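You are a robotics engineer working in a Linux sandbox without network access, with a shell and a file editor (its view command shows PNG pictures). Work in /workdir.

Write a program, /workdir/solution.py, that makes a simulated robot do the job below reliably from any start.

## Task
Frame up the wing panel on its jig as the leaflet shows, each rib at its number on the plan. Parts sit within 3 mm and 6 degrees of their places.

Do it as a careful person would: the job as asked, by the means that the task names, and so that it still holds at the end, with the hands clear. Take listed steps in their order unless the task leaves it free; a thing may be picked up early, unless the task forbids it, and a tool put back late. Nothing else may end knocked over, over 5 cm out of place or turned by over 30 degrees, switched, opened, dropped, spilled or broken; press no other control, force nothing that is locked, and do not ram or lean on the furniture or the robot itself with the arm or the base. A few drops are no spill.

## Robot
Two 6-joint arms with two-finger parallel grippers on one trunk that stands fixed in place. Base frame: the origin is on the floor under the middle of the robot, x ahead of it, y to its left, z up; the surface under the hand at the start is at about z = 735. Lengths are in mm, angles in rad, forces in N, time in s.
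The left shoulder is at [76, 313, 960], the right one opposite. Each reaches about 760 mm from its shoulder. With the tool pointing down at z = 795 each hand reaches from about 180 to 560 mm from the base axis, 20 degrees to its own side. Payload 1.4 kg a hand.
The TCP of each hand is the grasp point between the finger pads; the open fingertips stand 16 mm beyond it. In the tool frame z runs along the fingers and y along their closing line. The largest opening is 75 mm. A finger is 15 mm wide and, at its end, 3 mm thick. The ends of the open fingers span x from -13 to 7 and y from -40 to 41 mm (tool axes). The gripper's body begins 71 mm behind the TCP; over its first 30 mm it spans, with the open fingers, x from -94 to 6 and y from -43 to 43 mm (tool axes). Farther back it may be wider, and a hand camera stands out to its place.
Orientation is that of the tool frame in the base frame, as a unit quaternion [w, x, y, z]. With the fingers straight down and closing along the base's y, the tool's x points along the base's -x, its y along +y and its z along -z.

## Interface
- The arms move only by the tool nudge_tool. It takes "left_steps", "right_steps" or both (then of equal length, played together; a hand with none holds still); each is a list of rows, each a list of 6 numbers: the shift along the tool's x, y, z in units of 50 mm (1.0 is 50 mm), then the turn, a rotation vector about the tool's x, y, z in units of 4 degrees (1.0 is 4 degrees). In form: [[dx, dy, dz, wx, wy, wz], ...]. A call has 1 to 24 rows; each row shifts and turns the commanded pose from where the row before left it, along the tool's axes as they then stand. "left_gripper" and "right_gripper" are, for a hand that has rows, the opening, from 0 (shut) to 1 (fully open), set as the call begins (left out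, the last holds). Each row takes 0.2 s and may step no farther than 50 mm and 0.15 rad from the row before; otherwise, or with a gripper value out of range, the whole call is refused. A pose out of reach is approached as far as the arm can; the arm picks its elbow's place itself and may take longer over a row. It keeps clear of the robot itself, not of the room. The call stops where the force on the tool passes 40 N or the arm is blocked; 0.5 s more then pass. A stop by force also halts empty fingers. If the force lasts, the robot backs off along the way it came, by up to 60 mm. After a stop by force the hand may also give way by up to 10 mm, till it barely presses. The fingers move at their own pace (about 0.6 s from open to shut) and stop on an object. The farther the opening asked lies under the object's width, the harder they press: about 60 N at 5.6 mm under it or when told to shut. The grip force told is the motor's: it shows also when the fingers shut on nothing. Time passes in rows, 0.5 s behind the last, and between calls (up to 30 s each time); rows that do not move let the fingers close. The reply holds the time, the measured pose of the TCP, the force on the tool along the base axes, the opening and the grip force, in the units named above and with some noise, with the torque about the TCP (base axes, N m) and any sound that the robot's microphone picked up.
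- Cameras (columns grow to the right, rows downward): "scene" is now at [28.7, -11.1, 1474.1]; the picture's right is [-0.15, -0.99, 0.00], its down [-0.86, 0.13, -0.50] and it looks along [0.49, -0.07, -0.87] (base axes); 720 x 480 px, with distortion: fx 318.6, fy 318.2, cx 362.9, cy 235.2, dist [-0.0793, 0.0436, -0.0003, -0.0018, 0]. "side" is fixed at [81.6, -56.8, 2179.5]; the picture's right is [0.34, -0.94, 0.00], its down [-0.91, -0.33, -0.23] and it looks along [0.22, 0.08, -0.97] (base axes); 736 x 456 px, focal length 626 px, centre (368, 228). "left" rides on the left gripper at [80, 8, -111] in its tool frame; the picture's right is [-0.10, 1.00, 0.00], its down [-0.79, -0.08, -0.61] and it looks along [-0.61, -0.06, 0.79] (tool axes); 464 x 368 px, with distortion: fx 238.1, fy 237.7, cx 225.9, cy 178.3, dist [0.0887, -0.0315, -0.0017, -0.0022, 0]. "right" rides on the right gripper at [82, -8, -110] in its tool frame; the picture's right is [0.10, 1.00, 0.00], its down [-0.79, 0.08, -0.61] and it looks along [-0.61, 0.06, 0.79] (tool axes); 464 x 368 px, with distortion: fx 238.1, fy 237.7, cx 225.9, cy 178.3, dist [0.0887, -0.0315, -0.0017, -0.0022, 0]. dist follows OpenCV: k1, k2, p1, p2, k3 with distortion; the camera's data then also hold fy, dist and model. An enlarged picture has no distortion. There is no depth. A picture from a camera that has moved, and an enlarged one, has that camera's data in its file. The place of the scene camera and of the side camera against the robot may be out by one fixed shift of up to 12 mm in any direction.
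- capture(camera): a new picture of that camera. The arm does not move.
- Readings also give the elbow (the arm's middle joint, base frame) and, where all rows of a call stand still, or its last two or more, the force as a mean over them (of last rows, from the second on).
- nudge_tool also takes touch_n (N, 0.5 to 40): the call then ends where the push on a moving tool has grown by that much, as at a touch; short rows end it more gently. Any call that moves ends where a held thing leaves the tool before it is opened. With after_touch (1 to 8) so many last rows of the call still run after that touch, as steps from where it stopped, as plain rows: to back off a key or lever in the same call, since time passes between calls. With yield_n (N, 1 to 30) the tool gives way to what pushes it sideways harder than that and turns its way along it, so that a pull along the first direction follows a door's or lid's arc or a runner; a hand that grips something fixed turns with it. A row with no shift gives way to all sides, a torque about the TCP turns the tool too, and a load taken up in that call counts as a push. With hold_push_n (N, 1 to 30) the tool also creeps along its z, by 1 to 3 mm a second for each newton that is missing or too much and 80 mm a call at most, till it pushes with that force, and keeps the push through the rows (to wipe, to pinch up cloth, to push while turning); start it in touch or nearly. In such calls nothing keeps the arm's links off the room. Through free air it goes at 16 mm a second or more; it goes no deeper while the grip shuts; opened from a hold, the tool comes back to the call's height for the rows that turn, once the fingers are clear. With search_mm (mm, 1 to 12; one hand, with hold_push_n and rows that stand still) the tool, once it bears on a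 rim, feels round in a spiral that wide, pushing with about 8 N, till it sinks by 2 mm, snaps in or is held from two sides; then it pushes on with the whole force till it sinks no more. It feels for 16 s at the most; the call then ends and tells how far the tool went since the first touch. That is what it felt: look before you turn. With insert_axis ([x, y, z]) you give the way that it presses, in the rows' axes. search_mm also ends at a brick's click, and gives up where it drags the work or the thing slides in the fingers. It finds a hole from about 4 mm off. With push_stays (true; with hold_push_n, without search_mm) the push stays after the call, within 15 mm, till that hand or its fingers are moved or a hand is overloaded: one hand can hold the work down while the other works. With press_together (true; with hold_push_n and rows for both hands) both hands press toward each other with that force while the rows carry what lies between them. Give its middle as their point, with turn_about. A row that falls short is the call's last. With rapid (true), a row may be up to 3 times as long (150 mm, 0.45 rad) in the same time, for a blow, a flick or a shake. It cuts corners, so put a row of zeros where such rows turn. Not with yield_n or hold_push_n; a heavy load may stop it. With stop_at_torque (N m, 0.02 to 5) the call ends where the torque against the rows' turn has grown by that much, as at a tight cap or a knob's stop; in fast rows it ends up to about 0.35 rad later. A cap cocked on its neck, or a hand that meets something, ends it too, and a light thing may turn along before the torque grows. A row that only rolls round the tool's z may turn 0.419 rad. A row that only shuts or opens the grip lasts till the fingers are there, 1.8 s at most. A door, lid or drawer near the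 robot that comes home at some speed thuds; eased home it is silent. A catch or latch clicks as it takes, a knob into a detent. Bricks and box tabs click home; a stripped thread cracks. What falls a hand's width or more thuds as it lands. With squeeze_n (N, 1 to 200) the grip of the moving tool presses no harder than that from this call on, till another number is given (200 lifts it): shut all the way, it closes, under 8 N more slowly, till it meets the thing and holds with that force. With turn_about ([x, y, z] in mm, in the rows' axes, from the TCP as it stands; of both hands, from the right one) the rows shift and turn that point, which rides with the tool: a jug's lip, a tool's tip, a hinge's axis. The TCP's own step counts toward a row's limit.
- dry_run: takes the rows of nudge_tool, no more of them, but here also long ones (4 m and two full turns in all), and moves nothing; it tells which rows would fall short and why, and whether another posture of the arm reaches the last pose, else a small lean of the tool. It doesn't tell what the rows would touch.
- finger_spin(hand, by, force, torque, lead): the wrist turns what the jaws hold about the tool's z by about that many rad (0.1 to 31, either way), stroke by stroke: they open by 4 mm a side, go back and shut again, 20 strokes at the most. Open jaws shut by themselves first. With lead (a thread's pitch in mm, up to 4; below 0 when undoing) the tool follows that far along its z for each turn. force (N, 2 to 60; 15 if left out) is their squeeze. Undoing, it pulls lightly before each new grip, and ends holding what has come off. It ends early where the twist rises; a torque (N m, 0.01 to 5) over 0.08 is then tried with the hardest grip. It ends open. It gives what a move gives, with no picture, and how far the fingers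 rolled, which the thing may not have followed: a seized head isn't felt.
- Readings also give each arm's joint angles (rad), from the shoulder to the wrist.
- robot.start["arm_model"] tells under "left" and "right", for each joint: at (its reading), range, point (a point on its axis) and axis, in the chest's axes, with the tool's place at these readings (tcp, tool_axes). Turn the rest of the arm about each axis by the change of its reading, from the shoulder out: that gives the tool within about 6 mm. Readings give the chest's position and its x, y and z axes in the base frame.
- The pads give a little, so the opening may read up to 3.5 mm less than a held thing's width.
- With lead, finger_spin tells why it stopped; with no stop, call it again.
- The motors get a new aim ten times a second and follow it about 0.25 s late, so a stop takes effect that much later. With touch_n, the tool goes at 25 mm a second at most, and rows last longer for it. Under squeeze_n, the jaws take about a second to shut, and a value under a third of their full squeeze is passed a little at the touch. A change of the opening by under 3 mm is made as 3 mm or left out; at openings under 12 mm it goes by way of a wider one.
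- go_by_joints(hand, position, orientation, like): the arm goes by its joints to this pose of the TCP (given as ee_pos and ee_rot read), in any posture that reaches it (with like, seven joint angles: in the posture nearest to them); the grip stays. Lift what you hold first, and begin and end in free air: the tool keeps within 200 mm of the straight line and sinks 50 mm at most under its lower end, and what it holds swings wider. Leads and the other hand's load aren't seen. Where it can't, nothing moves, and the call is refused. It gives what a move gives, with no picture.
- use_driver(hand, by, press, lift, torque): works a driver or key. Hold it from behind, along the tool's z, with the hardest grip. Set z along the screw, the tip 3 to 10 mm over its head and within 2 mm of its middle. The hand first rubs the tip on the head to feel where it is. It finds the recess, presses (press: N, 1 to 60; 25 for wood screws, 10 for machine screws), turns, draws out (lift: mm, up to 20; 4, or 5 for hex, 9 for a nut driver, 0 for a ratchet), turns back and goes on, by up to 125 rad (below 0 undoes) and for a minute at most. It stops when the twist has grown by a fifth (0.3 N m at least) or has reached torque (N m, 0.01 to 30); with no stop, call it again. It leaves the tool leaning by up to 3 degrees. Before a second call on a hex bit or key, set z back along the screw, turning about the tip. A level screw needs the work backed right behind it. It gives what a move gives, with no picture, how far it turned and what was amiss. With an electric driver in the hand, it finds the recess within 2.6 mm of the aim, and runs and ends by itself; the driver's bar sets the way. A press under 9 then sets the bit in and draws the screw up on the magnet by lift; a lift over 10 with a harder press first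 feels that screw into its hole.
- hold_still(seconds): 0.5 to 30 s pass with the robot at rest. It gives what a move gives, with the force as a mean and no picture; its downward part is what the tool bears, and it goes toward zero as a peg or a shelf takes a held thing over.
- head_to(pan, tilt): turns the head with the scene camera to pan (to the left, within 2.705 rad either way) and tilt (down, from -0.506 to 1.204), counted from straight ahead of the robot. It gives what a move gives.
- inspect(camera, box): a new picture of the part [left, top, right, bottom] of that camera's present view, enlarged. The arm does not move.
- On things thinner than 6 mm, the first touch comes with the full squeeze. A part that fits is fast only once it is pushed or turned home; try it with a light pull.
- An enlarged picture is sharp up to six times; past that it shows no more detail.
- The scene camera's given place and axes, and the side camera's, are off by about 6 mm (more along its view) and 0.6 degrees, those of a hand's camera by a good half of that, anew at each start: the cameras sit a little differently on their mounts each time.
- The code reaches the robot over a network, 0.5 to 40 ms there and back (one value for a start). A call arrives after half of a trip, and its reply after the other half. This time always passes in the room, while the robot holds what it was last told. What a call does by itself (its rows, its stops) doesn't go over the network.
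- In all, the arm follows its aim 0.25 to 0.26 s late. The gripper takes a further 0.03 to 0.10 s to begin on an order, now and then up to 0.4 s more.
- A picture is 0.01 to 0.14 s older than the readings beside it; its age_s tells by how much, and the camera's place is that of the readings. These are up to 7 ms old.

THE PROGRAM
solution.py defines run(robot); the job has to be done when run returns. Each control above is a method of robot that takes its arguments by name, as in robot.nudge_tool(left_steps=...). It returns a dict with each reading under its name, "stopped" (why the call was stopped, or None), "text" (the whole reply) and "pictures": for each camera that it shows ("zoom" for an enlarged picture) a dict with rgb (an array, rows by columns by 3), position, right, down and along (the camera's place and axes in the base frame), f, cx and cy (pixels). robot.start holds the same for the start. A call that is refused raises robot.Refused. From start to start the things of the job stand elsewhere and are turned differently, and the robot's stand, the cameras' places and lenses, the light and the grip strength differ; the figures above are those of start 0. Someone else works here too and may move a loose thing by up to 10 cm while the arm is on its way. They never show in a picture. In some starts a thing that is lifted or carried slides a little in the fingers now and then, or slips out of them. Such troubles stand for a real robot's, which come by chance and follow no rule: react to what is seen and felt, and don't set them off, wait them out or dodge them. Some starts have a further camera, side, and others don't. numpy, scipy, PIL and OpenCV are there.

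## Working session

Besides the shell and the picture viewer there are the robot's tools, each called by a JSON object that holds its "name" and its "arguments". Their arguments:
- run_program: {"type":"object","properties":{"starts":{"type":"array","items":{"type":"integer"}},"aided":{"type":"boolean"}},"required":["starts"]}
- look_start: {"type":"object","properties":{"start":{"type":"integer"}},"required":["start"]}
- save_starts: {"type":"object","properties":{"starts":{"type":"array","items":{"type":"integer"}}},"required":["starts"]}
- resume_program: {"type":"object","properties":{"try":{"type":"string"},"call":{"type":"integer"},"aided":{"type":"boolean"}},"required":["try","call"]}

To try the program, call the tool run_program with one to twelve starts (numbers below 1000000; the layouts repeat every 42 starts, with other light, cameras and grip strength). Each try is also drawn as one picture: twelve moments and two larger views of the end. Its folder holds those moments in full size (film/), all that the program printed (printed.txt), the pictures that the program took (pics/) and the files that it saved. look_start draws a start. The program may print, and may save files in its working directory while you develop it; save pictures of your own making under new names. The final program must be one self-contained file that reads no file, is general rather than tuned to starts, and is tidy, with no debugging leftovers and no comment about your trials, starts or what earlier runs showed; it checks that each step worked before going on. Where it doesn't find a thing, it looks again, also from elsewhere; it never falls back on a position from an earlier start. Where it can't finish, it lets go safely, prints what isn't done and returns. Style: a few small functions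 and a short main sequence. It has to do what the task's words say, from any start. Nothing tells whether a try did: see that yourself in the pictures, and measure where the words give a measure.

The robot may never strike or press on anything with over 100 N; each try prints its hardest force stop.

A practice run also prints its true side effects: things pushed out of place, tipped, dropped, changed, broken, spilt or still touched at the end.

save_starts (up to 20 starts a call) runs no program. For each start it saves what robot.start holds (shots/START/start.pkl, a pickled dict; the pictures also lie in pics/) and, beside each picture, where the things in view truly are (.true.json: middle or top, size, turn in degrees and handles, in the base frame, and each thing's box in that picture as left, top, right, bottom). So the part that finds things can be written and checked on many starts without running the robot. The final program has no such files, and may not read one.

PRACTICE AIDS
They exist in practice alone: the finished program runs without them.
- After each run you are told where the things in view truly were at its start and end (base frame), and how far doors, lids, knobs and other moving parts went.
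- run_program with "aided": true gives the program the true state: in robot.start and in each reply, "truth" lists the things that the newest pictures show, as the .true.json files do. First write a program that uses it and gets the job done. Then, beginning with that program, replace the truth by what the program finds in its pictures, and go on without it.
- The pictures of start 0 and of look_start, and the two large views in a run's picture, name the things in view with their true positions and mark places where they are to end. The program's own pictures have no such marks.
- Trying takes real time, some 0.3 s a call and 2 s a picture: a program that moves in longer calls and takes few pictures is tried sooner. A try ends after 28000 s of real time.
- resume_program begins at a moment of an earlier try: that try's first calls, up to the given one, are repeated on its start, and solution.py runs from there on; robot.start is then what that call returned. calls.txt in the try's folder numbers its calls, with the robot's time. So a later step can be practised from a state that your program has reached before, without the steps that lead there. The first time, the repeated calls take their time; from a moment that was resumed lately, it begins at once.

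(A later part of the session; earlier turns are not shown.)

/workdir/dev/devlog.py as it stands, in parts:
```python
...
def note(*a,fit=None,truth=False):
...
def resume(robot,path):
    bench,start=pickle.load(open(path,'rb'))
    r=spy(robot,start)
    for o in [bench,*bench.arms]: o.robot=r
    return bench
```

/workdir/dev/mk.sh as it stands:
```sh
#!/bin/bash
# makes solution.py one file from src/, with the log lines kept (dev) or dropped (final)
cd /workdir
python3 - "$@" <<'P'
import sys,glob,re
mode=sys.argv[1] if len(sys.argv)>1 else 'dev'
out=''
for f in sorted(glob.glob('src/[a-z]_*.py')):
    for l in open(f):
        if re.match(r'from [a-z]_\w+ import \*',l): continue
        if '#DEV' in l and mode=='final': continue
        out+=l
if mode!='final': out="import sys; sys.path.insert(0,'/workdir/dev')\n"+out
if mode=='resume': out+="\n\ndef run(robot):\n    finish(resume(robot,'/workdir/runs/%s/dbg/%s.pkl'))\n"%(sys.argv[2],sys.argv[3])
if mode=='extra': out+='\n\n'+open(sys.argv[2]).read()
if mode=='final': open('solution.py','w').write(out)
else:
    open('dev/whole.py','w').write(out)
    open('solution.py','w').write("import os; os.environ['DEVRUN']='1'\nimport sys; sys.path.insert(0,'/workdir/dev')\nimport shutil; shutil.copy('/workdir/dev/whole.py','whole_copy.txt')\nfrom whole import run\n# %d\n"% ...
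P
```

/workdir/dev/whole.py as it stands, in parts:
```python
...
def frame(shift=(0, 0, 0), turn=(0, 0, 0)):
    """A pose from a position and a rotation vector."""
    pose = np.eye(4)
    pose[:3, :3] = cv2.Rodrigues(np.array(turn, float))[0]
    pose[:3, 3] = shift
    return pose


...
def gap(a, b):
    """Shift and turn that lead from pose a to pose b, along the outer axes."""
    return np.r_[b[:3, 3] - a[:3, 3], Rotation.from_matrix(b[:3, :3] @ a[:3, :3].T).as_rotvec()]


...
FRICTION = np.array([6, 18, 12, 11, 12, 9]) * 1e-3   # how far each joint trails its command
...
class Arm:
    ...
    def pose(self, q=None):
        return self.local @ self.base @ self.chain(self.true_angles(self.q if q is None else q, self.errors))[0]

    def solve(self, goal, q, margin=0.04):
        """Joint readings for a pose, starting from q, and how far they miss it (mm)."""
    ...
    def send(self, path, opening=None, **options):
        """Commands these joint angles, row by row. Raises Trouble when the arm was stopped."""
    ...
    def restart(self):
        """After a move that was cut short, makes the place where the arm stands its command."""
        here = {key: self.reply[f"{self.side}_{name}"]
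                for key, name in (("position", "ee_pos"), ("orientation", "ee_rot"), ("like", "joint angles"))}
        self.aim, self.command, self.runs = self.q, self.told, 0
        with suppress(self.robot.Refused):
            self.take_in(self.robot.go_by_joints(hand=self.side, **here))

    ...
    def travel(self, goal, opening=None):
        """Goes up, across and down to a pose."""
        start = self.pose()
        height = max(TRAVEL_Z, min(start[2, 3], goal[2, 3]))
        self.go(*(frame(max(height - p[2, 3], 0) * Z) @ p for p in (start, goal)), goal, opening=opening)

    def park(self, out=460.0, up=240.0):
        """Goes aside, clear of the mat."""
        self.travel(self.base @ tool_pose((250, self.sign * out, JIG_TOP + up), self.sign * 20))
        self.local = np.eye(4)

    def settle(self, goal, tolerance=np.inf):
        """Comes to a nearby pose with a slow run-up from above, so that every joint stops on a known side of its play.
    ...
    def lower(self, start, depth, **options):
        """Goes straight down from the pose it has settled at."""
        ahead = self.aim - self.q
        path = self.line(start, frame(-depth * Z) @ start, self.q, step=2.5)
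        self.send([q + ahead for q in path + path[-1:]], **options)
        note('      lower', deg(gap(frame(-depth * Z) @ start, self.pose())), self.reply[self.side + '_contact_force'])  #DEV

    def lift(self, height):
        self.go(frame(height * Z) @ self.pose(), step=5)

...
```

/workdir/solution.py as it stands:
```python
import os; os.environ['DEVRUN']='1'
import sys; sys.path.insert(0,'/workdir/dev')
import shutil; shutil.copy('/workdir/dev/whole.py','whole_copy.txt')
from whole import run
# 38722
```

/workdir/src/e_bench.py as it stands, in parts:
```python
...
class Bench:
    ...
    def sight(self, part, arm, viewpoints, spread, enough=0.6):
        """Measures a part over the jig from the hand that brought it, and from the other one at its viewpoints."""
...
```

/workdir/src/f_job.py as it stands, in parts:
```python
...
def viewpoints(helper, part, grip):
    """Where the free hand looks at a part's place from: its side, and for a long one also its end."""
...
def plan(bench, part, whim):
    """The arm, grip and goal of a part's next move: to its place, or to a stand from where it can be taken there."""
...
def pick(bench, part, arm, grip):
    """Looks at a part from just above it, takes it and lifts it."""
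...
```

```bash
cd /workdir; cat > dev/x3.py <<'E'
def run(robot):
    import devlog
    bench=resume(robot,'/workdir/runs/045_start32/dbg/rib_W1.pkl')
    devlog.CUR[0]='rib1'
    part=bench.parts[3]
    arm, grip, goal = plan(bench, part, 0)
    arm.mate.park(400, 130)
    arm.local = np.eye(4)
    pick(bench, part, arm, grip)
    posts = viewpoints(arm.mate, part, arm.grip)
    def above(height,off=(0,0)): return frame((*off,height)) @ part.place @ inv(arm.grip)
    def state(tag):
        note('STATE',tag,deg(gap(part.place,arm.pose()@arm.grip)),arm.reply[arm.side+'_contact_force'])
    hover=part.entry+2.5
    arm.travel(above(hover+16))
    for k,(off,how) in enumerate([((1.8,0),'search'),((1.8,0),'dither'),((-1.8,0),'dither'),((-1.8,0),'search'),((1.5,1.5),'dither'),((0,-2.2),'dither'),((0,2.2),'search'),((2.5,0),'dither')]):
        arm.settle(above(hover+4),2.5)
        bench.sight(part, arm, posts, [3,1,3,2,2,1], 1)
        arm.settle(above(hover,off),0.6)
        arm.lower(above(hover,off),hover+4)
        state('lowered %s'%(off,)); bench.sight(part, arm, posts, [1.5, 1, 2, 1.5, 1.5, 0.5])
        if part.off(part.pose,part.place)[1]>2:
            if how=='search':
                with suppress(Trouble):
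                    arm.send([arm.aim]*2,hold_push_n=10,search_mm=3,insert_axis=(-arm.pose()[2,:3]).tolist())
                note([l for l in arm.reply['text'].split('\n') if not l.startswith(('left','right','chest','head'))])
                arm.restart()
            else:
                q=arm.solve(above(-8),arm.q)[0]
                signs=np.array([[1,1,1,1,1,1],[-1,-1,-1,-1,-1,-1],[1,-1,1,1,-1,-1],[-1,1,-1,-1,1,1],[1,1,-1,1,1,-1],[-1,-1,1,-1,-1,1]])
                arm.send(np.repeat([q+1.3*FRICTION*s for s in np.r_[signs,signs[:4]]]+[q],2,0))
            state(how); bench.sight(part, arm, posts, [1.5, 1, 2, 1.5, 1.5, 0.5])
        arm.lift(part.entry+3); state('lifted')
E
dev/mk.sh extra dev/x3.py
```

```text
(no output)
```

{"name": "resume_program", "arguments": {"try": "045_start32", "call": 173, "aided": true}}

```text
start 32: the program crashed; ended at 471 s after 39 calls; force stops 0; side effects: wp rib1 is still touched; wp web does not stay where it was left; picture: runs/046_start32/film.png
truly, at the start (base frame, mm): wing jig middle [393.0, -70.0, 761.0], turned -90.0 degrees; leading edge strip middle [580.0, -64.0, 767.0], turned -93.0 degrees; trailing edge strip middle [534.0, -64.0, 762.0], turned -84.0 degrees; slotted spar web middle [259.0, -60.0, 756.0], turned -90.0 degrees; numbered rib middle [361.0, -415.0, 759.0], turned -180.0 degrees; numbered rib middle [361.0, 282.0, 759.0], turned 180.0 degrees; numbered rib middle [473.0, -412.0, 758.0], turned 180.0 degrees; numbered rib middle [473.0, 284.0, 758.0], turned 180.0 degrees; numbered rib middle [305.0, -410.0, 758.0], turned -180.0 degrees; numbered rib middle [305.0, 287.0, 757.0], turned -180.0 degrees; numbered rib middle [417.0, -407.0, 757.0], turned 180.0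 degrees; numbered rib middle [417.0, 289.0, 756.0], turned 180.0 degrees; numbered rib middle [529.0, 290.0, 756.0], turned 180.0 degrees; top spar middle [227.0, -70.0, 762.0], turned -90.0 degrees; wing tip block middle [536.0, -384.0, 753.0], turned -4.0 degrees; green project board middle [405.0, -70.0, 747.0], turned -90.0 degrees
truly, at the end (base frame, mm): wing jig middle [393.0, -70.0, 761.0], turned -90.0 degrees; leading edge strip middle [312.0, -64.0, 771.0], turned -90.0 degrees; trailing edge strip middle [454.0, -63.0, 766.0], turned -90.0 degrees; slotted spar web middle [348.0, -60.0, 796.0], turned -95.0 degrees; numbered rib middle [397.0, 125.0, 795.0], turned -91.0 degrees; numbered rib middle [361.0, 282.0, 759.0], turned 180.0 degrees; numbered rib middle [473.0, -412.0, 758.0], turned 180.0 degrees; numbered rib middle [473.0, 284.0, 758.0], turned 180.0 degrees; numbered rib middle [305.0, -410.0, 758.0], turned 180.0 degrees; numbered rib middle [305.0, 287.0, 757.0], turned 180.0 degrees; numbered rib middle [417.0, -407.0, 757.0], turned 180.0 degrees; numbered rib middle [417.0, 289.0, 756.0], turned 180.0 degrees; numbered rib middle [529.0, 290.0, 756.0], turned 180.0 degrees; top spar middle [227.0, -70.0, 762.0], turned -90.0 degrees; wing tip block middle [536.0, -384.0, 753.0], turned -4.0 degrees; green project board middle [405.0, -70.0, 747.0], turned -90.0 degrees
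Traceback (most recent call last):
  File "/workdir/dev/whole.py", line 1408, in run
    arm.send(np.repeat([q+1.3*FRICTION*s for s in np.r_[signs,signs[:4]]]+[q],2,0))
    ~~~~~~~~^^^^^^^^^^^^^^^^^^^^^^^^^^^^^^^^^^^^^^^^^^^^^^^^^^^^^^^^^^^^^^^^^^^^^^^
  File "/workdir/dev/whole.py", line 638, in send
    raise Trouble(f"the {self.side} arm {why}")
whole.Trouble: the right arm fell short
```

```bash
cd /workdir; grep -E "STATE|^  at|TRUTH|^\[|STOP|SHORT" runs/046_start32/log.txt | tr -s ' ' | cut -c1-330 | head -90
```

```text
 at [-0.2 -4.72 22.31 -0.61 0.14 1.82] true [ -9. 185. 33. -89. 1.]
STATE lowered (1.8, 0) [ 1.76 0.8 8.47 0.04 -0.24 0.05] [1.3 2.8 8. ] 
 at [ 2.72 1.21 8.87 1.36 -0.33 0.02] true [ -5. 190. 21. -91. 0.]
SHORT ["right hand out of reach, approached as far as the arm can: row 2 (row 2: the arm would meet the robot's body; short by 0.0 mm and 0.0 rad)"] 
['time: 450.5'] 
STATE search [ 6.68 0.94 9.06 2.88 -4.55 2.61] [0.3 0.6 0.6] 
 at [ 3.94 1.55 9.22 2.95 -1.22 2.85] true [ -4. 191. 22. -88. 1.]
 TRUTH slotted spar web [358. -64. 774. -90. 1.] change [ 0. -4. 2. 0. 1.]
STATE lifted [ 2.46 -3.63 22.13 1.98 -0.55 2.69] [ 0.1 -2.4 -5.3] 
 at [ 0.6 -1.02 29.93 -1.86 0.59 -1.11] true [ -7. 189. 42. -91. 2.]
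 TRUTH slotted spar web [358. -64. 776. -90. 0.] change [ 0. 1. 2. 0. -1.]
 TRUTH slotted spar web [352. -63. 784. -93. 21.] change [-6. 1. 8. -3. 21.]
STATE lowered (1.8, 0) [ 8.16 2.11 17.75 0.33 -2.11 -0.4 ] [ 0.5 0.8 11.4] 
 TRUTH slotted spar web [351. -62. 786. -93. 21.] change [-1. 1. 2. 0. 0.]
 at [ 9.98 2.7 18.75 1.47 -2.45 0.12] true [ 1. 193. 32. -90. 2.]
 TRUTH slotted spar web [349. -61. 792. -94. 24.] change [-2. 1. 6. -1. 3.]
SHORT ['right hand out of reach, approached as far as the arm can: row 1 (row 1: the arm would meet the other arm; short by 7.0 mm and 0.035 rad)'] 
 TRUTH slotted spar web [349. -60. 794. -95. 26.] change [ 0. 1. 2. -1. 2.]
 TRUTH slotted spar web [348. -60. 796. -95. 26.] change [-1. 0. 2. 0. 0.]
```

```bash
cd /workdir; wc -l src/*; cat src/d_arm.py
```

```text
      0 src/__pycache__
     51 src/a_geo.py
    177 src/b_shapes.py
    281 src/c_vision.py
    263 src/d_arm.py
    315 src/e_bench.py
    292 src/f_job.py
   1379 total
from c_vision import *
# ---------------------------------------------------------------- the arms

JOINTS = [0, 1, 3, 4, 5, 6]
FRICTION = np.array([6, 18, 12, 11, 12, 9]) * 1e-3   # how far each joint trails its command
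ROW_UNIT = np.repeat((50, 4 * DEG), 3)
ROW_GRAIN = np.repeat((0.1, 0.01 * DEG), 3)          # the robot rounds each row to this
JIG_TOP, FULL_OPENING = 763.0, 75.0
FINGERTIPS = np.array([1.5, 0, 16])
TRAVEL_Z = 85.0
DOWN = frame(turn=np.pi * Y)


class Trouble(Exception):
    """A step did not work."""


def tool_pose(position, yaw=0.0, pitch=0.0, roll=0.0):
    """Fingers down, the camera behind them when facing yaw; with pitch they point ahead, with roll to the right."""
    return frame(position, yaw * DEG * Z) @ frame(turn=-roll * DEG * X) @ frame(turn=-pitch * DEG * Y) @ DOWN


class Arm:
    """One arm. Poses are true ones in the jig's frame; q is what the joints read."""

    def __init__(self, robot, side):
        self.robot, self.side, self.sign = robot, side, 1 if side == "left" else -1
        model, chest = robot.start["arm_model"][side], np.array(robot.start["chest position"])
        self.at, self.range = (np.array(model[k])[JOINTS] for k in ("at", "range"))
        self.range[2, 0] = 0.55    # a straighter elbow swings the tool about and makes friction read as force
        self.points, self.axes = np.array(model["point"])[JOINTS] + chest, unit(np.array(model["axis"])[JOINTS])
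        self.home = from_axes(model["tcp"] + chest, model["tool_axes"])
        self.base, self.errors, self.local = np.eye(4), np.zeros(12), np.eye(4)
        self.mate, self.held, self.grip = None, None, np.eye(4)
        self.way, self.ahead, self.runs = np.ones(6), FRICTION, 0
        self.read(robot.start)
        self.aim = self.q
        self.command = self.chain(self.q)[0]
        self.mount = inv(self.command) @ camera_pose(robot.start["pictures"][side])

    def read(self, reply):
        """Takes the joint readings, sharpened by the reading of the tool's pose."""
        told = frame(reply[self.side + "_ee_pos"], Rotation.from_quat(np.roll(reply[self.side + "_ee_rot"], -1)).as_rotvec())
        q, weight = np.array(reply[self.side + "_joint angles"])[JOINTS], np.repeat((0.01, 1), 3)
        pose, points, axes = self.chain(q)
        slope = np.c_[np.cross(axes, pose[:3, 3] - points), axes] * weight
        self.q = q + np.linalg.solve(slope @ slope.T + np.eye(6), slope @ (gap(pose, told) * weight))
        self.told, self.width, self.reply = told, reply[self.side + "_width"], reply

    def take_in(self, reply):
        self.read(reply)
        self.mate.read(reply)

    def within_range(self, q, margin):
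        return np.clip(q, self.range[:, 0] + margin, self.range[:, 1] - margin)

    def chain(self, q):
        """The tool's pose as the robot reckons it, and the points and axes of the joints."""
        pose, points, axes = np.eye(4), np.zeros((6, 3)), np.zeros((6, 3))
        for j in range(6):
            points[j], axes[j] = carry(pose, self.points[j]), pose[:3, :3] @ self.axes[j]
            link = frame(turn=self.axes[j] * (q[j] - self.at[j]))
            link[:3, 3] = self.points[j] - link[:3, :3] @ self.points[j]
            pose = pose @ link
        return pose @ self.home, points, axes

    def true_angles(self, q, errors):
        """Each joint has an offset, and the shoulder and elbow sag with the arm's reach."""
        sag = np.array([0, np.sin(q[1]), np.sin(q[1] + q[2] - 0.24), 0, 0, 0])
        return q + errors[:6] + errors[6:] * sag

    def pose(self, q=None):
        return self.local @ self.base @ self.chain(self.true_angles(self.q if q is None else q, self.errors))[0]

    def solve(self, goal, q, margin=0.04):
        """Joint readings for a pose, starting from q, and how far they miss it (mm)."""
        weight = np.array([1, 1, 1, 150, 150, 150])
        goal = inv(self.local @ self.base) @ goal
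        last = np.inf
        for _ in range(60):
            pose, points, axes = self.chain(self.true_angles(q, self.errors))
            miss = gap(pose, goal) * weight
            if norm(miss) < 0.01 or abs(last - norm(miss)) < 0.003 * norm(miss):
                break
            last = norm(miss)
            slope = np.c_[np.cross(axes, pose[:3, 3] - points), axes].T * weight[:, None]
            step = np.linalg.solve(slope.T @ slope + np.eye(6) * 5 * last, slope.T @ miss)
            q = self.within_range(q + step / max(1, 2 * np.abs(step).max()), margin)
        return q, norm(miss)

    def reach(self, goal):
        """Joint readings for a pose, or None where it is out of reach."""
        x, y, _ = carry(inv(self.base), goal[:3, 3]) - self.points[0]
        if norm(carry(inv(self.base) @ goal, (-44, 0, -240))[:2] - self.points[0, :2]) > 590:
            return None
        roll = self.yaw(goal) - np.arctan2(y, x)
        guess = np.array([-self.sign * np.arctan2(y, x), 0.8, 1.4, 0.9, 1.57, self.sign * np.clip(roll, -2, 2)])
        q, miss = self.solve(goal, guess, margin=0.1)
        return q if miss < 0.2 else None

    def yaw(self, pose):
        """The turn of the tool about the vertical, on the branch that the wrist can reach."""
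        turn = (pose @ DOWN)[:2, :2]
        x, y, _ = carry(inv(self.base), pose[:3, 3]) - self.points[0]
        outward = np.arctan2(y, x)
        return outward + (np.arctan2(turn[1, 0] - turn[0, 1], np.trace(turn)) - outward + np.pi) % (2 * np.pi) - np.pi

    def send(self, path, opening=None, **options):
        """Commands these joint angles, row by row. Raises Trouble when the arm was stopped."""
        poses = []
        for q in self.within_range(path, 0.005):
            before = poses[-1] if poses else self.command
            step = gap(before, self.chain(q)[0])
            count = int(max(norm(step[:3]) / 42, norm(step[3:]) / 0.13)) + 1
            poses += [self.chain(self.aim + (q - self.aim) * (k + 1) / count)[0] for k in range(count)]
            self.aim = q
        if opening is not None:
            options[self.side + "_gripper"] = float(np.clip(opening / FULL_OPENING, 0, 1))
        for first in range(0, len(poses), 24):
            rows = []
            for pose in poses[first:first + 24]:
                row = np.round(twist(inv(self.command) @ pose) / ROW_GRAIN) * ROW_GRAIN
                rows.append((row / ROW_UNIT).tolist())
                self.command = self.command @ frame(row[:3], row[3:])
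            self.take_in(self.robot.nudge_tool(**{self.side + "_steps": rows}, **options))
            why = self.reply["stopped"] or "out of reach" in self.reply["text"] and "fell short"
            if why:
                note('SHORT', [line for line in self.reply['text'].split('\n') if 'reach' in line or 'stop' in line].__repr__())  #DEV
                self.restart()
                self.mate.restart()
                raise Trouble(f"the {self.side} arm {why}")

    def restart(self):
        """After a move that was cut short, makes the place where the arm stands its command."""
        here = {key: self.reply[f"{self.side}_{name}"]
                for key, name in (("position", "ee_pos"), ("orientation", "ee_rot"), ("like", "joint angles"))}
        self.aim, self.command, self.runs = self.q, self.told, 0
        with suppress(self.robot.Refused):
            self.take_in(self.robot.go_by_joints(hand=self.side, **here))

    def line(self, start, goal, q, step=30.0):
        """Joint readings along the straight way between two poses."""
        ends = []
        for pose in (start, goal):
            yaw = self.yaw(pose)
            ends.append(np.r_[twist(pose @ DOWN @ frame(turn=-yaw * Z)), yaw])
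        change = ends[1] - ends[0]
        count, path = int(max(norm(change[:3]) / step, norm(change[3:]) / 0.11)) + 1, []
        for k in range(count):
            at = ends[0] + change * (k + 1) / count
            q = self.solve(frame(at[:3], at[3:6]) @ frame(turn=at[6] * Z) @ DOWN, q)[0]
            path.append(q)
        return path

    def lead(self, path):
        """Commands that make the joints follow a path in spite of their friction."""
        commands, before, ahead = [], self.q, self.aim - self.q
        for q in path:
            ahead = np.clip(ahead + 8 * (q - before), -FRICTION, FRICTION)
            commands.append(q + ahead)
            before = q
        return commands

    def go(self, *goals, step=30.0, opening=None):
        """Moves in straight lines through the poses."""
        path, start = [self.q], self.pose()
        if norm(gap(start, goals[-1])[:3]) > 60:
            self.runs = 0
        for goal in goals:
            path += self.line(start, goal, path[-1], step)
            start = goal
        commands = self.lead(path[1:])
        self.send(commands + commands[-1:] * 2, opening)

    def travel(self, goal, opening=None):
        """Goes up, across and down to a pose."""
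        start = self.pose()
        height = max(TRAVEL_Z, min(start[2, 3], goal[2, 3]))
        self.go(*(frame(max(height - p[2, 3], 0) * Z) @ p for p in (start, goal)), goal, opening=opening)

    def park(self, out=460.0, up=240.0):
        """Goes aside, clear of the mat."""
        self.travel(self.base @ tool_pose((250, self.sign * out, JIG_TOP + up), self.sign * 20))
        self.local = np.eye(4)

    def settle(self, goal, tolerance=np.inf):
        """Comes to a nearby pose with a slow run-up from above, so that every joint stops on a known side of its play.

        The joints stick and slip, so it tries again till the fingertips, or the foot of what they hold, are close enough.
        """
        q, miss = self.solve(goal, self.q)
        if miss > 1:
            raise Trouble(f"the {self.side} arm cannot reach that pose")
        descent, way = self.solve(frame(-2 * Z) @ goal, q)[0] - q, np.ones(6)
        way[1:4] = np.sign(descent + 1e-9)[1:4]
        if not self.runs or (way != self.way).any():
            self.way, self.ahead, self.runs = way, way * FRICTION, 0
        stroke = way * np.maximum(1.6 * FRICTION, 8 * way * descent)
        run_up = [stroke + 2 * way * FRICTION] * 2 + [stroke * left for left in np.r_[np.linspace(1, 0, 9), 0]]
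        points, weight = (carry(self.grip, self.held.foot), (1, 1, 0.3)) if self.held else ([FINGERTIPS], (0.7, 0.7, 1))
        for attempt in range(16):
            self.send(q + self.ahead - run_up)
            self.runs += 1
            self.ahead = np.clip(self.ahead + max(0.8 / self.runs, 0.25) * (q - self.q), -3 * FRICTION, 3 * FRICTION)
            error = norm((carry(self.pose(), points) - carry(goal, points)) * weight, axis=1).max()
            if error < tolerance * (1 + attempt / 16):
                break
        note('      settle', attempt + 1, error, deg(gap(goal, self.pose())))  #DEV
        if error > 2 * tolerance + 2.5:
            raise Trouble(f"the {self.side} arm does not come to its pose")

    def lower(self, start, depth, **options):
        """Goes straight down from the pose it has settled at."""
        ahead = self.aim - self.q
        path = self.line(start, frame(-depth * Z) @ start, self.q, step=2.5)
        self.send([q + ahead for q in path + path[-1:]], **options)
        note('      lower', deg(gap(frame(-depth * Z) @ start, self.pose())), self.reply[self.side + '_contact_force'])  #DEV

    def lift(self, height):
        self.go(frame(height * Z) @ self.pose(), step=5)

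    def fingers(self, opening, squeeze=200):
        self.send([self.aim] * (4 if squeeze == 200 else 8), opening, squeeze_n=squeeze)

    def holds(self):
        """Whether the part that it took is still between the fingers."""
        return self.held is not None and 0.7 * self.held.width - 1.5 < self.width < 1.2 * self.held.width + 6

    def let_go(self):
        self.fingers(self.held.opening)
        self.held = None
        self.lift(25)

    def look(self, points=None):
        """A view of these points from the hand's camera."""
        return View(enlarged(self.robot, self.side, self.pose() @ self.mount, points), self.pose() @ self.mount)

    def find_fingertips(self, background):
        """Corrects the camera's place on the hand by where it sees the open fingertips."""
        tips = fingertip_shape(self.width)
        view = self.look(padded(carry(self.pose(), tips.corners), 12))
        fit = Fit([view], [(tips, self.pose())], background, self.pose(), [4, 3, 4, 0.05, 0.05, 0.05])
        note('fingertips', fit.support, twist(inv(self.pose()) @ fit.move @ self.pose()), fit=fit)  #DEV
        if fit.support < 0.5:
            raise Trouble(f"the {self.side} fingertips are not seen")
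        self.mount = inv(fit.move @ self.pose()) @ view.pose

    def calibrate(self, sightings, base, mount):
        """Fits the joints' errors, the base's place and the camera's turn to (q, camera pose) pairs."""
        self.local = np.eye(4)
        spread = np.r_[[0.06] * 6, [0.02] * 6, 8, 8, 4, 0.002, 0.002, 0.015, 0.008, 0.008, 0.008]

        def adopt(state):
            x = state * spread
            turn = frame(FINGERTIPS, x[18:]) @ frame(-FINGERTIPS)
            self.errors, self.base, self.mount = x[:12], frame(x[12:15], x[15:18]) @ base, turn @ mount
            misses = [gap(self.pose(q) @ self.mount, seen) * (1, 1, 1, 200, 200, 200) for q, seen in sightings]
            return np.r_[np.ravel(misses), state]

        left = adopt(least_squares(adopt, np.zeros(len(spread)), loss="soft_l1", f_scale=2.0).x)
        if len(sightings) > 5: note('calibrated', self.errors * 1000, left[-9:], '\n', left[:-21].reshape(-1, 6))  #DEV

wc: src/__pycache__: Is a directory
```

```bash
cd /workdir; cat src/e_bench.py
```

```text
from d_arm import *
# ---------------------------------------------------------------- the kit and the bench

CALIBRATION_POSES = [((-20, 100, 130), 0, 0, 0), ((-20, 120, 60), -70, 15, 0), ((0, 150, 60), 10, 25, 0),
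                     ((-50, 40, 70), -20, 0, 15), ((10, 10, 60), -45, 25, -15), ((-40, 150, 70), 40, -10, 0),
                     ((-60, 60, 50), -100, 10, 0)]


class Part:
    """A part that is long along its own x and is taken by its two sides.

    place: where it belongs. grasp: where the fingertips go, in its own frame. entry: how far above its place
    it first meets something. opening: of the fingers around it. floor: how low the fingertips may go at its place.
    lanes: where on the plan a long part can wait. pose: where it was last seen. home: where it was first taken from.
    """

    def __init__(self, name, shape, place, grasp, entry, opening=24.0, floor=0.0, lanes=()):
        self.name, self.shape, self.place, self.grasp = name, shape, place, np.array(grasp, float)
        self.entry, self.opening, self.floor, self.lanes = entry, opening, floor, lanes
        self.pose, self.home, self.done = None, None, False
        low, high = shape.corners.min(0), shape.corners.max(0)
        (self.length, self.width, self.height), self.middle = high - low, (low + high) / 2
        self.foot = shape.corners[shape.corners[:, 2] < 0.1]
        self.long, self.reversible, self.wedge = self.length > 300, name == "top spar", name == "trailing edge"

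    def shortfall(self, tool, width):
        """How far above this pose the tool has to stay to keep its fingertips off what lies under this part."""
        floor = self.floor if over_jig(tool) else MAT_Z
        return max(floor - carry(tool, fingertip_shape(width).corners)[:, 2].min(), 0)

    def off(self, pose, goal):
        """The largest distance of its foot from the goal: sideways, and in height."""
        error = carry(pose, self.foot) - carry(goal, self.foot)
        return np.abs(error[:, :2]).max(), np.abs(error[:, 2]).max()

    def stretch(self, pose, start, end):
        """Its corners, with the ends cut off at these places along it."""
        return carry(pose, np.clip(self.shape.corners, (start, -np.inf, -np.inf), (end, np.inf, np.inf)))


def kit():
    """The parts in the leaflet's order."""
    def spanwise(x, y, yaw, z=0.0, slope=0.0):
        return frame((x, y, z), yaw * DEG * Z) @ frame(turn=slope * Y)

    return [
        Part("leading edge", strip_shape(192.2, 4.5, 0.049, (9.3, 17.45), (6.7, 12.6)),
             spanwise(leading(6) - 4.5, 5.8, -87.18), (0, 0, 3), 12.4, 37, lanes=[spanwise(-15, 0, -90)]),
        Part("trailing edge", strip_shape(193.06, 10.94, -0.105, (7.15, 2), (7.15, 2)),
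             spanwise(trailing(6) + 10.95, 5.3, -96.03), (0, 0, -2), 7, 35,
             lanes=[spanwise(-6.5, 32.5, -90, 6.6, 0.0343)]),
        Part("spar web", web_shape(), spanwise(SPAR_X, 9.9, -90), (-14, 0, 4), 12.4, lanes=[spanwise(-6.5, 7, -90)]),
        *(Part(f"rib W{k + 1}", rib_shape(k), frame((SPAR_X, station(k), 0)), (14, 0, rib_height(k) - 9), web_height(station(k)))
          for k in range(9)),
        Part("top spar", Shape().plate(box(-3, 3, 0, 6, 0.75), 0, -186, 186, SPRUCE),
             spanwise(SPAR_X, 11.7, -90, web_height(11.7), 0.0202), (-21, 0, 0.5), 6, 26),
        Part("tip block", tip_shape(), frame((-17.93, -173.05, 0)), (0, -23.5, 7.5), 17.5, FULL_OPENING, floor=17)]


def over_jig(pose):
    return (np.abs(pose[:2, 3]) < (107, 235)).all()


def greenness(view):
    toned = tones(cv2.blur(view.rgb, (3, 3)))
    return ((toned[..., 2] > 0.22) & (toned[..., 2] + toned[..., 1] > 0.05)).astype(np.uint8)


def mat_outline(view):
    """The outline in the picture of the largest green surface."""
    green = cv2.morphologyEx(greenness(view), cv2.MORPH_OPEN, np.ones((3, 3), np.uint8))
    joined = cv2.morphologyEx(green, cv2.MORPH_CLOSE, np.ones((15, 15), np.uint8))
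    hulls = [cv2.convexHull(c)[:, 0] for c in cv2.findContours(joined, cv2.RETR_EXTERNAL, cv2.CHAIN_APPROX_SIMPLE)[0]]
    if not hulls or max(map(cv2.contourArea, hulls)) < 0.05 * green.size:
        raise Trouble("the green mat is not in view")
    return max(hulls, key=cv2.contourArea)


def mat_mask(view):
    return cv2.erode(cv2.fillPoly(np.zeros(view.size[::-1], np.uint8), [mat_outline(view)], 1), np.ones((3, 3), np.uint8))


def mat_shape(view):
    outline = cv2.approxPolyDP(mat_outline(view), 2, True)[:, 0]
    return Shape().plate(view.on_plane(outline, MAT_Z)[:, :2], 2, MAT_Z - 2, MAT_Z - 0.5, MAT)


def patches(view, known):
    """Outlines of the bright things that lie on the mat and are none of the known ones, the largest first."""
    mat = mat_mask(view) > cv2.dilate((render(view, known) >= 0).astype(np.uint8), np.ones((3, 3), np.uint8))
    toned = tones(view.rgb)
    light, warm, green = np.moveaxis(toned - np.median(toned[mat & (toned[..., 2] > 0.22)], 0), -1, 0)
    bright = mat & (green < -0.22) & (warm + np.maximum(light, 0) > 0.56)
    outlines = cv2.findContours(bright.astype(np.uint8), cv2.RETR_EXTERNAL, cv2.CHAIN_APPROX_NONE)[0]
    return sorted((o[:, 0].astype(np.float32) for o in outlines if len(o) > 50), key=cv2.contourArea, reverse=True)


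def lie(view, outline, height):
    """The length of an outline on the plane at this height, and its two poses there."""
    middle, sides, turn = cv2.minAreaRect(view.on_plane(outline, height)[:, :2].astype(np.float32))
    turn += 90 * (sides[1] > sides[0])
    return max(sides), [frame((*middle, height), (turn + flip) * DEG * Z) for flip in (0, 180)]


class Bench:
    """What is known of the jig, the parts and the two arms, in the jig's frame."""

    def __init__(self, robot):
        self.robot, self.jig, self.parts = robot, jig_shape(), kit()
        self.arms = left, right = Arm(robot, "left"), Arm(robot, "right")
        left.mate, right.mate = right, left
        self.eye = left.base = right.base = frame(-JIG_TOP * Z)    # eye: what corrects the head camera's told pose
        self.head, self.mat, self.known = np.eye(4), None, False

    def built(self):
        """The jig and the parts that are in place."""
        return [(self.jig, np.eye(4))] + [(p.shape, p.pose) for p in self.parts if p.done]

    def around(self, but=None):
        """The mat and the loose parts."""
        return [(self.mat, np.eye(4))] + self.loose(but)

    def loose(self, but=None):
        return [(p.shape, p.pose) for p in self.parts if not p.done and p.pose is not None and p is not but]

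    def hands(self):
        return [(hand_shape(arm.width), arm.pose()) for arm in self.arms]

    def head_view(self, points=None):
        picture = enlarged(self.robot, "scene", self.eye @ self.head, points)
        self.head = camera_pose(picture)
        view = View(picture, self.eye @ self.head)
        view.hands = self.hands()
        return view

    def survey(self):
        """Finds the jig and the loose parts with the head's camera."""
        for arm in self.arms:
            arm.park()
        whole = self.head_view()
        view = self.head_view(padded(whole.on_plane(mat_outline(whole), MAT_Z), 20))
        self.mat = mat_shape(view)
        self.find_jig(view)
        view.pose = self.eye @ self.head
        self.mat = mat_shape(view)
        low, high = self.mat.corners.min(0), self.mat.corners.max(0)
        tiles = [self.head_view(padded(low + (high - low) * (x, y, 1), 130))
                 for x in (0.25, 0.8) for y in (0.125, 0.375, 0.625, 0.875)]
        self.confirm_parts(tiles)
        self.find_parts(view, tiles)

    def find_jig(self, overview):
        """Moves the frame of all that is known to where the jig now stands."""
        outlines = patches(overview, [])
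        if not outlines:
            raise Trouble("nothing is seen on the mat")
        view = self.head_view(padded(overview.on_plane(outlines[0], 0), 15))
        view.hands = []
        spread = [6, 6, 0.01, 0.01, 0.01, 1.5] if self.known else [6, 6, 12, 1, 1, 1.5]
        guesses = [pose @ frame(turn=np.pi / 2 * Z) for pose in lie(overview, outlines[0], 0)[1]] + [np.eye(4)] * self.known
        fits = [track([view], moved(guess, self.built()), [(self.mat, frame(-30 * Z))], guess, spread, 0.2) for guess in guesses]
        fit, guess = max(zip(fits, guesses), key=lambda pair: pair[0].support)
        note('jig', [f.support for f in fits], twist(fit.move @ guess), fit=fit)  #DEV
        if fit.support < 0.4:
            raise Trouble("the jig is not found")
        change = inv(fit.move @ guess)
        level = frame(turn=np.arctan2(change[1, 0], change[0, 0]) * Z)
        level[:3, 3] = carry(change, view.pose[:3, 3]) - carry(level, view.pose[:3, 3])
        self.eye, self.known = change @ self.eye, True
        for arm in self.arms:
            arm.base = level @ arm.base
        for part in self.parts:
            part.home = part.home if part.home is None else level @ part.home

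    def confirm_parts(self, views):
        """Keeps the loose parts that lie about where they were last seen or where they belong, and forgets the others."""
        for part in self.parts:
            if not part.done and part.pose is not None:
                others, poses = self.built() + self.around(part), (part.pose, part.place)
                fits = [Fit(views, [(part.shape, pose)], others, pose @ frame(part.middle), [3, 3, 2, 2, 1, 1]) for pose in poses]
                fit, pose = max(zip(fits, poses), key=lambda pair: pair[0].support)
                note('confirm', part.name, [f.support for f in fits], deg(twist(fit.move @ pose)), fit=fit)  #DEV
                part.pose = fit.move @ pose if fit.support > (0.55 if over_jig(pose) else 0.75) else None

    def find_parts(self, overview, views):
        """Tries each missing part on each outline of about its length, and pairs them off by how well they fit."""
        wanted, outlines = [p for p in self.parts if p.pose is None], patches(overview, self.built() + self.loose())
        support, poses, others = np.zeros((len(wanted), len(outlines))), {}, self.built() + self.around()
        for (i, part), (j, outline) in itertools.product(enumerate(wanted), enumerate(outlines)):
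            for rest in (MAT_Z, RAIL_Z)[:1 + part.long]:
                length, guesses = lie(overview, outline, rest + part.height / 2)
                guesses = [guess for guess in guesses if not part.reversible or guess[:3, 0] @ part.place[:3, 0] > 0]
                for guess in guesses if -9 < length - part.length < 18 else []:
                    pose = guess @ frame(-part.middle)
                    fit = Fit(views, [(part.shape, pose)], others, guess, [4, 4, 0.7, 0.2, 0.2, 400 / part.length])
                    if fit.support > support[i, j]:
                        support[i, j], poses[i, j] = fit.support, fit.move @ pose
        note('parts\n', support)  #DEV
        for i, j in zip(*linear_sum_assignment(-support)):
            if support[i, j] > 0.7:
                wanted[i].pose = poses[i, j]
                note(wanted[i].name, support[i, j], deg(twist(poses[i, j])))  #DEV

    def stands(self, part):
        """Poses on free mat for a short part, with room for the fingers; those between the arms come first."""
        for arm in self.arms:
            if not arm.held:
                arm.park()
        view = self.head_view(self.mat.corners)
        low, high = self.mat.corners.min(0) - 10, self.mat.corners.max(0) + 10
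        spots = np.dstack(np.mgrid[low[0]:high[0]:2, low[1]:high[1]:2, MAT_Z:MAT_Z + 1][..., 0])
        green, mat = (cv2.remap(mask, view.project(spots).astype(np.float32), None, cv2.INTER_NEAREST)
                      for mask in (greenness(view), mat_mask(view)))
        free, inside = (2 * cv2.distanceTransform(mask, cv2.DIST_L2, 5) for mask in (green | (1 - cv2.erode(mat, None)), mat))
        spare = np.minimum(free - part.opening / 2 - 4, inside - part.width / 2 - 10)
        spare = cv2.erode(spare, np.ones((1, int(part.length - part.width) // 2)))
        between = carry(self.arms[0].base, (300, 0, JIG_TOP))
        cost = np.where(spare > 0, norm(spots - between, axis=2) - 25 * np.minimum(spare, 8), np.inf)
        while cost.min() < np.inf:
            spot = spots[np.unravel_index(cost.argmin(), cost.shape)]
            cost[norm(spots - spot, axis=2) < 50] = np.inf
            for yaw in (90, -90):
                yield frame(spot, yaw * DEG * Z) @ frame(-part.middle * (1, 1, 0))

    def hand_view(self, arm, points, things, others, shift, turn):
        """A hand's view of these points. It and that hand's pose are corrected by things whose places are known."""
        view = arm.look(points)
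        view.hands = self.hands()
        fit = track([view], things, others, view.pose, [shift] * 3 + [turn] * 3, 0.55)
        note('   register', fit.support, fit.count, deg(twist(inv(view.pose) @ inv(fit.move) @ view.pose)), fit=fit)  #DEV
        seen, reckoned = inv(fit.move) @ view.pose, inv(arm.local) @ view.pose
        if fit.support < 0.4 or norm(gap(reckoned, seen)[:3]) > 7 * shift:
            raise Trouble(f"the {arm.side} hand does not see what it should")
        view.pose, arm.local = seen, seen @ inv(reckoned)
        view.hands = self.hands()
        return view

    def calibrate(self, arm):
        """Learns where the fingertips and the hand's camera truly are, from views of the jig."""
        sightings, base, background = [], arm.base, [(self.mat, np.eye(4))]
        for (x, y, z), yaw, pitch, roll in CALIBRATION_POSES:
            goal = tool_pose((x, arm.sign * y, z), arm.sign * yaw, pitch, arm.sign * roll)
            if arm.reach(goal) is None:
                continue
            arm.go(goal, opening=FULL_OPENING)
            arm.settle(goal)
            if not sightings:
                arm.find_fingertips(self.built() + background)
                mount = arm.mount
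            view = self.hand_view(arm, None, self.built(), background, *((12, 3) if len(sightings) < 2 else (4, 1)))
            sightings.append((arm.q, view.pose))
            arm.calibrate(sightings, base, mount)
        arm.park()

    def bearings(self, arm):
        """A hand's whole view, corrected by the jig and the loose parts."""
        held = [(arm.held.shape, arm.pose() @ arm.grip)] if arm.held else []
        return self.hand_view(arm, None, self.built() + self.loose(arm.held), [(self.mat, np.eye(4))] + held, 3, 0.6)

    def sweep(self, part):
        """Looks over the mat with the hands' cameras for a part that the head does not see."""
        for arm in self.arms:
            for x, y, pitch in ((-120, 320, 5), (0, 320, 25), (0, 30, 25), (-120, 30, 5)):
                goal = tool_pose((x, arm.sign * y, 150), pitch=pitch)
                if part.pose is None and arm.reach(goal) is not None:
                    with suppress(Trouble):
                        arm.travel(goal, opening=FULL_OPENING)
                        view = self.bearings(arm)
                        self.find_parts(view, [view])
            arm.park()
        if part.pose is None:
            raise Trouble(f"the {part.name} is not found")

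    def locate(self, part, arm):
        """Measures a loose part from the hand above it."""
        view = self.bearings(arm)
        pivot = part.pose @ frame(part.grasp)
        fit = track([view], [(part.shape, part.pose)], self.built() + self.around(part), pivot, [2, 2, 0.3, 0.2, 0.1, 1])
        note('  locate', fit.support, fit.count, deg(twist(inv(pivot) @ fit.move @ pivot)), 'doubt', deg(fit.doubt), fit=fit)  #DEV
        if fit.support < 0.6:
            raise Trouble(f"the {part.name} is not where it was")
        part.pose = fit.move @ part.pose

    def close_up(self, hand, part, pose, start, end):
        """A hand's view of a stretch of a part and of its place."""
        points = padded(np.r_[part.stretch(pose, start, end), part.stretch(part.place, start, end)], 20)
        return self.hand_view(hand, points, self.built(), self.around(part) + [(part.shape, pose)], 2.5, 0.5)

    def sight(self, part, arm, viewpoints, spread, enough=0.6):
        """Measures a part over the jig from the hand that brought it, and from the other one at its viewpoints."""
        def expected():
            return arm.pose() @ arm.grip if arm.held else part.pose

        helper = arm.mate
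        tips, camera = carry(inv(expected()), [arm.pose()[:3, 3], (arm.pose() @ arm.mount)[:3, 3]])[:, 0]
        views = [self.close_up(arm, part, expected(), *sorted((tips, camera)))]
        pose = expected()
        for viewpoint in sorted(viewpoints, key=lambda viewpoint: norm(viewpoint - helper.pose())):
            if norm(viewpoint - helper.pose()) > 15:
                with suppress(Trouble):
                    helper.travel(viewpoint, opening=FULL_OPENING)
            along = np.clip(carry(inv(pose), viewpoint[:3, 3])[0], -130, 130) if part.long else part.middle[0]
            views.append(self.close_up(helper, part, pose, along - 80, along + 80))
            views[-1].pose = pose @ inv(expected()) @ views[-1].pose    # the holding arm creeps meanwhile
        pivot = pose @ frame((tips, *part.middle[1:]))
        fit = track(views, [(part.shape, pose)], self.built() + self.around(part), pivot, spread, enough)
        note('  sight', part.name, fit.support, fit.count, 'moved', deg(twist(inv(pivot) @ fit.move @ pivot)), 'doubt', deg(fit.doubt), fit=fit)  #DEV
        if fit.support < 0.47:
            raise Trouble(f"the {part.name} is not where it should be")
        part.pose = fit.move @ pose
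        if arm.held:
            arm.grip = arm.grip @ inv(pose) @ part.pose
        note('  at', deg(gap(part.place, part.pose)), truth=True)  #DEV
```

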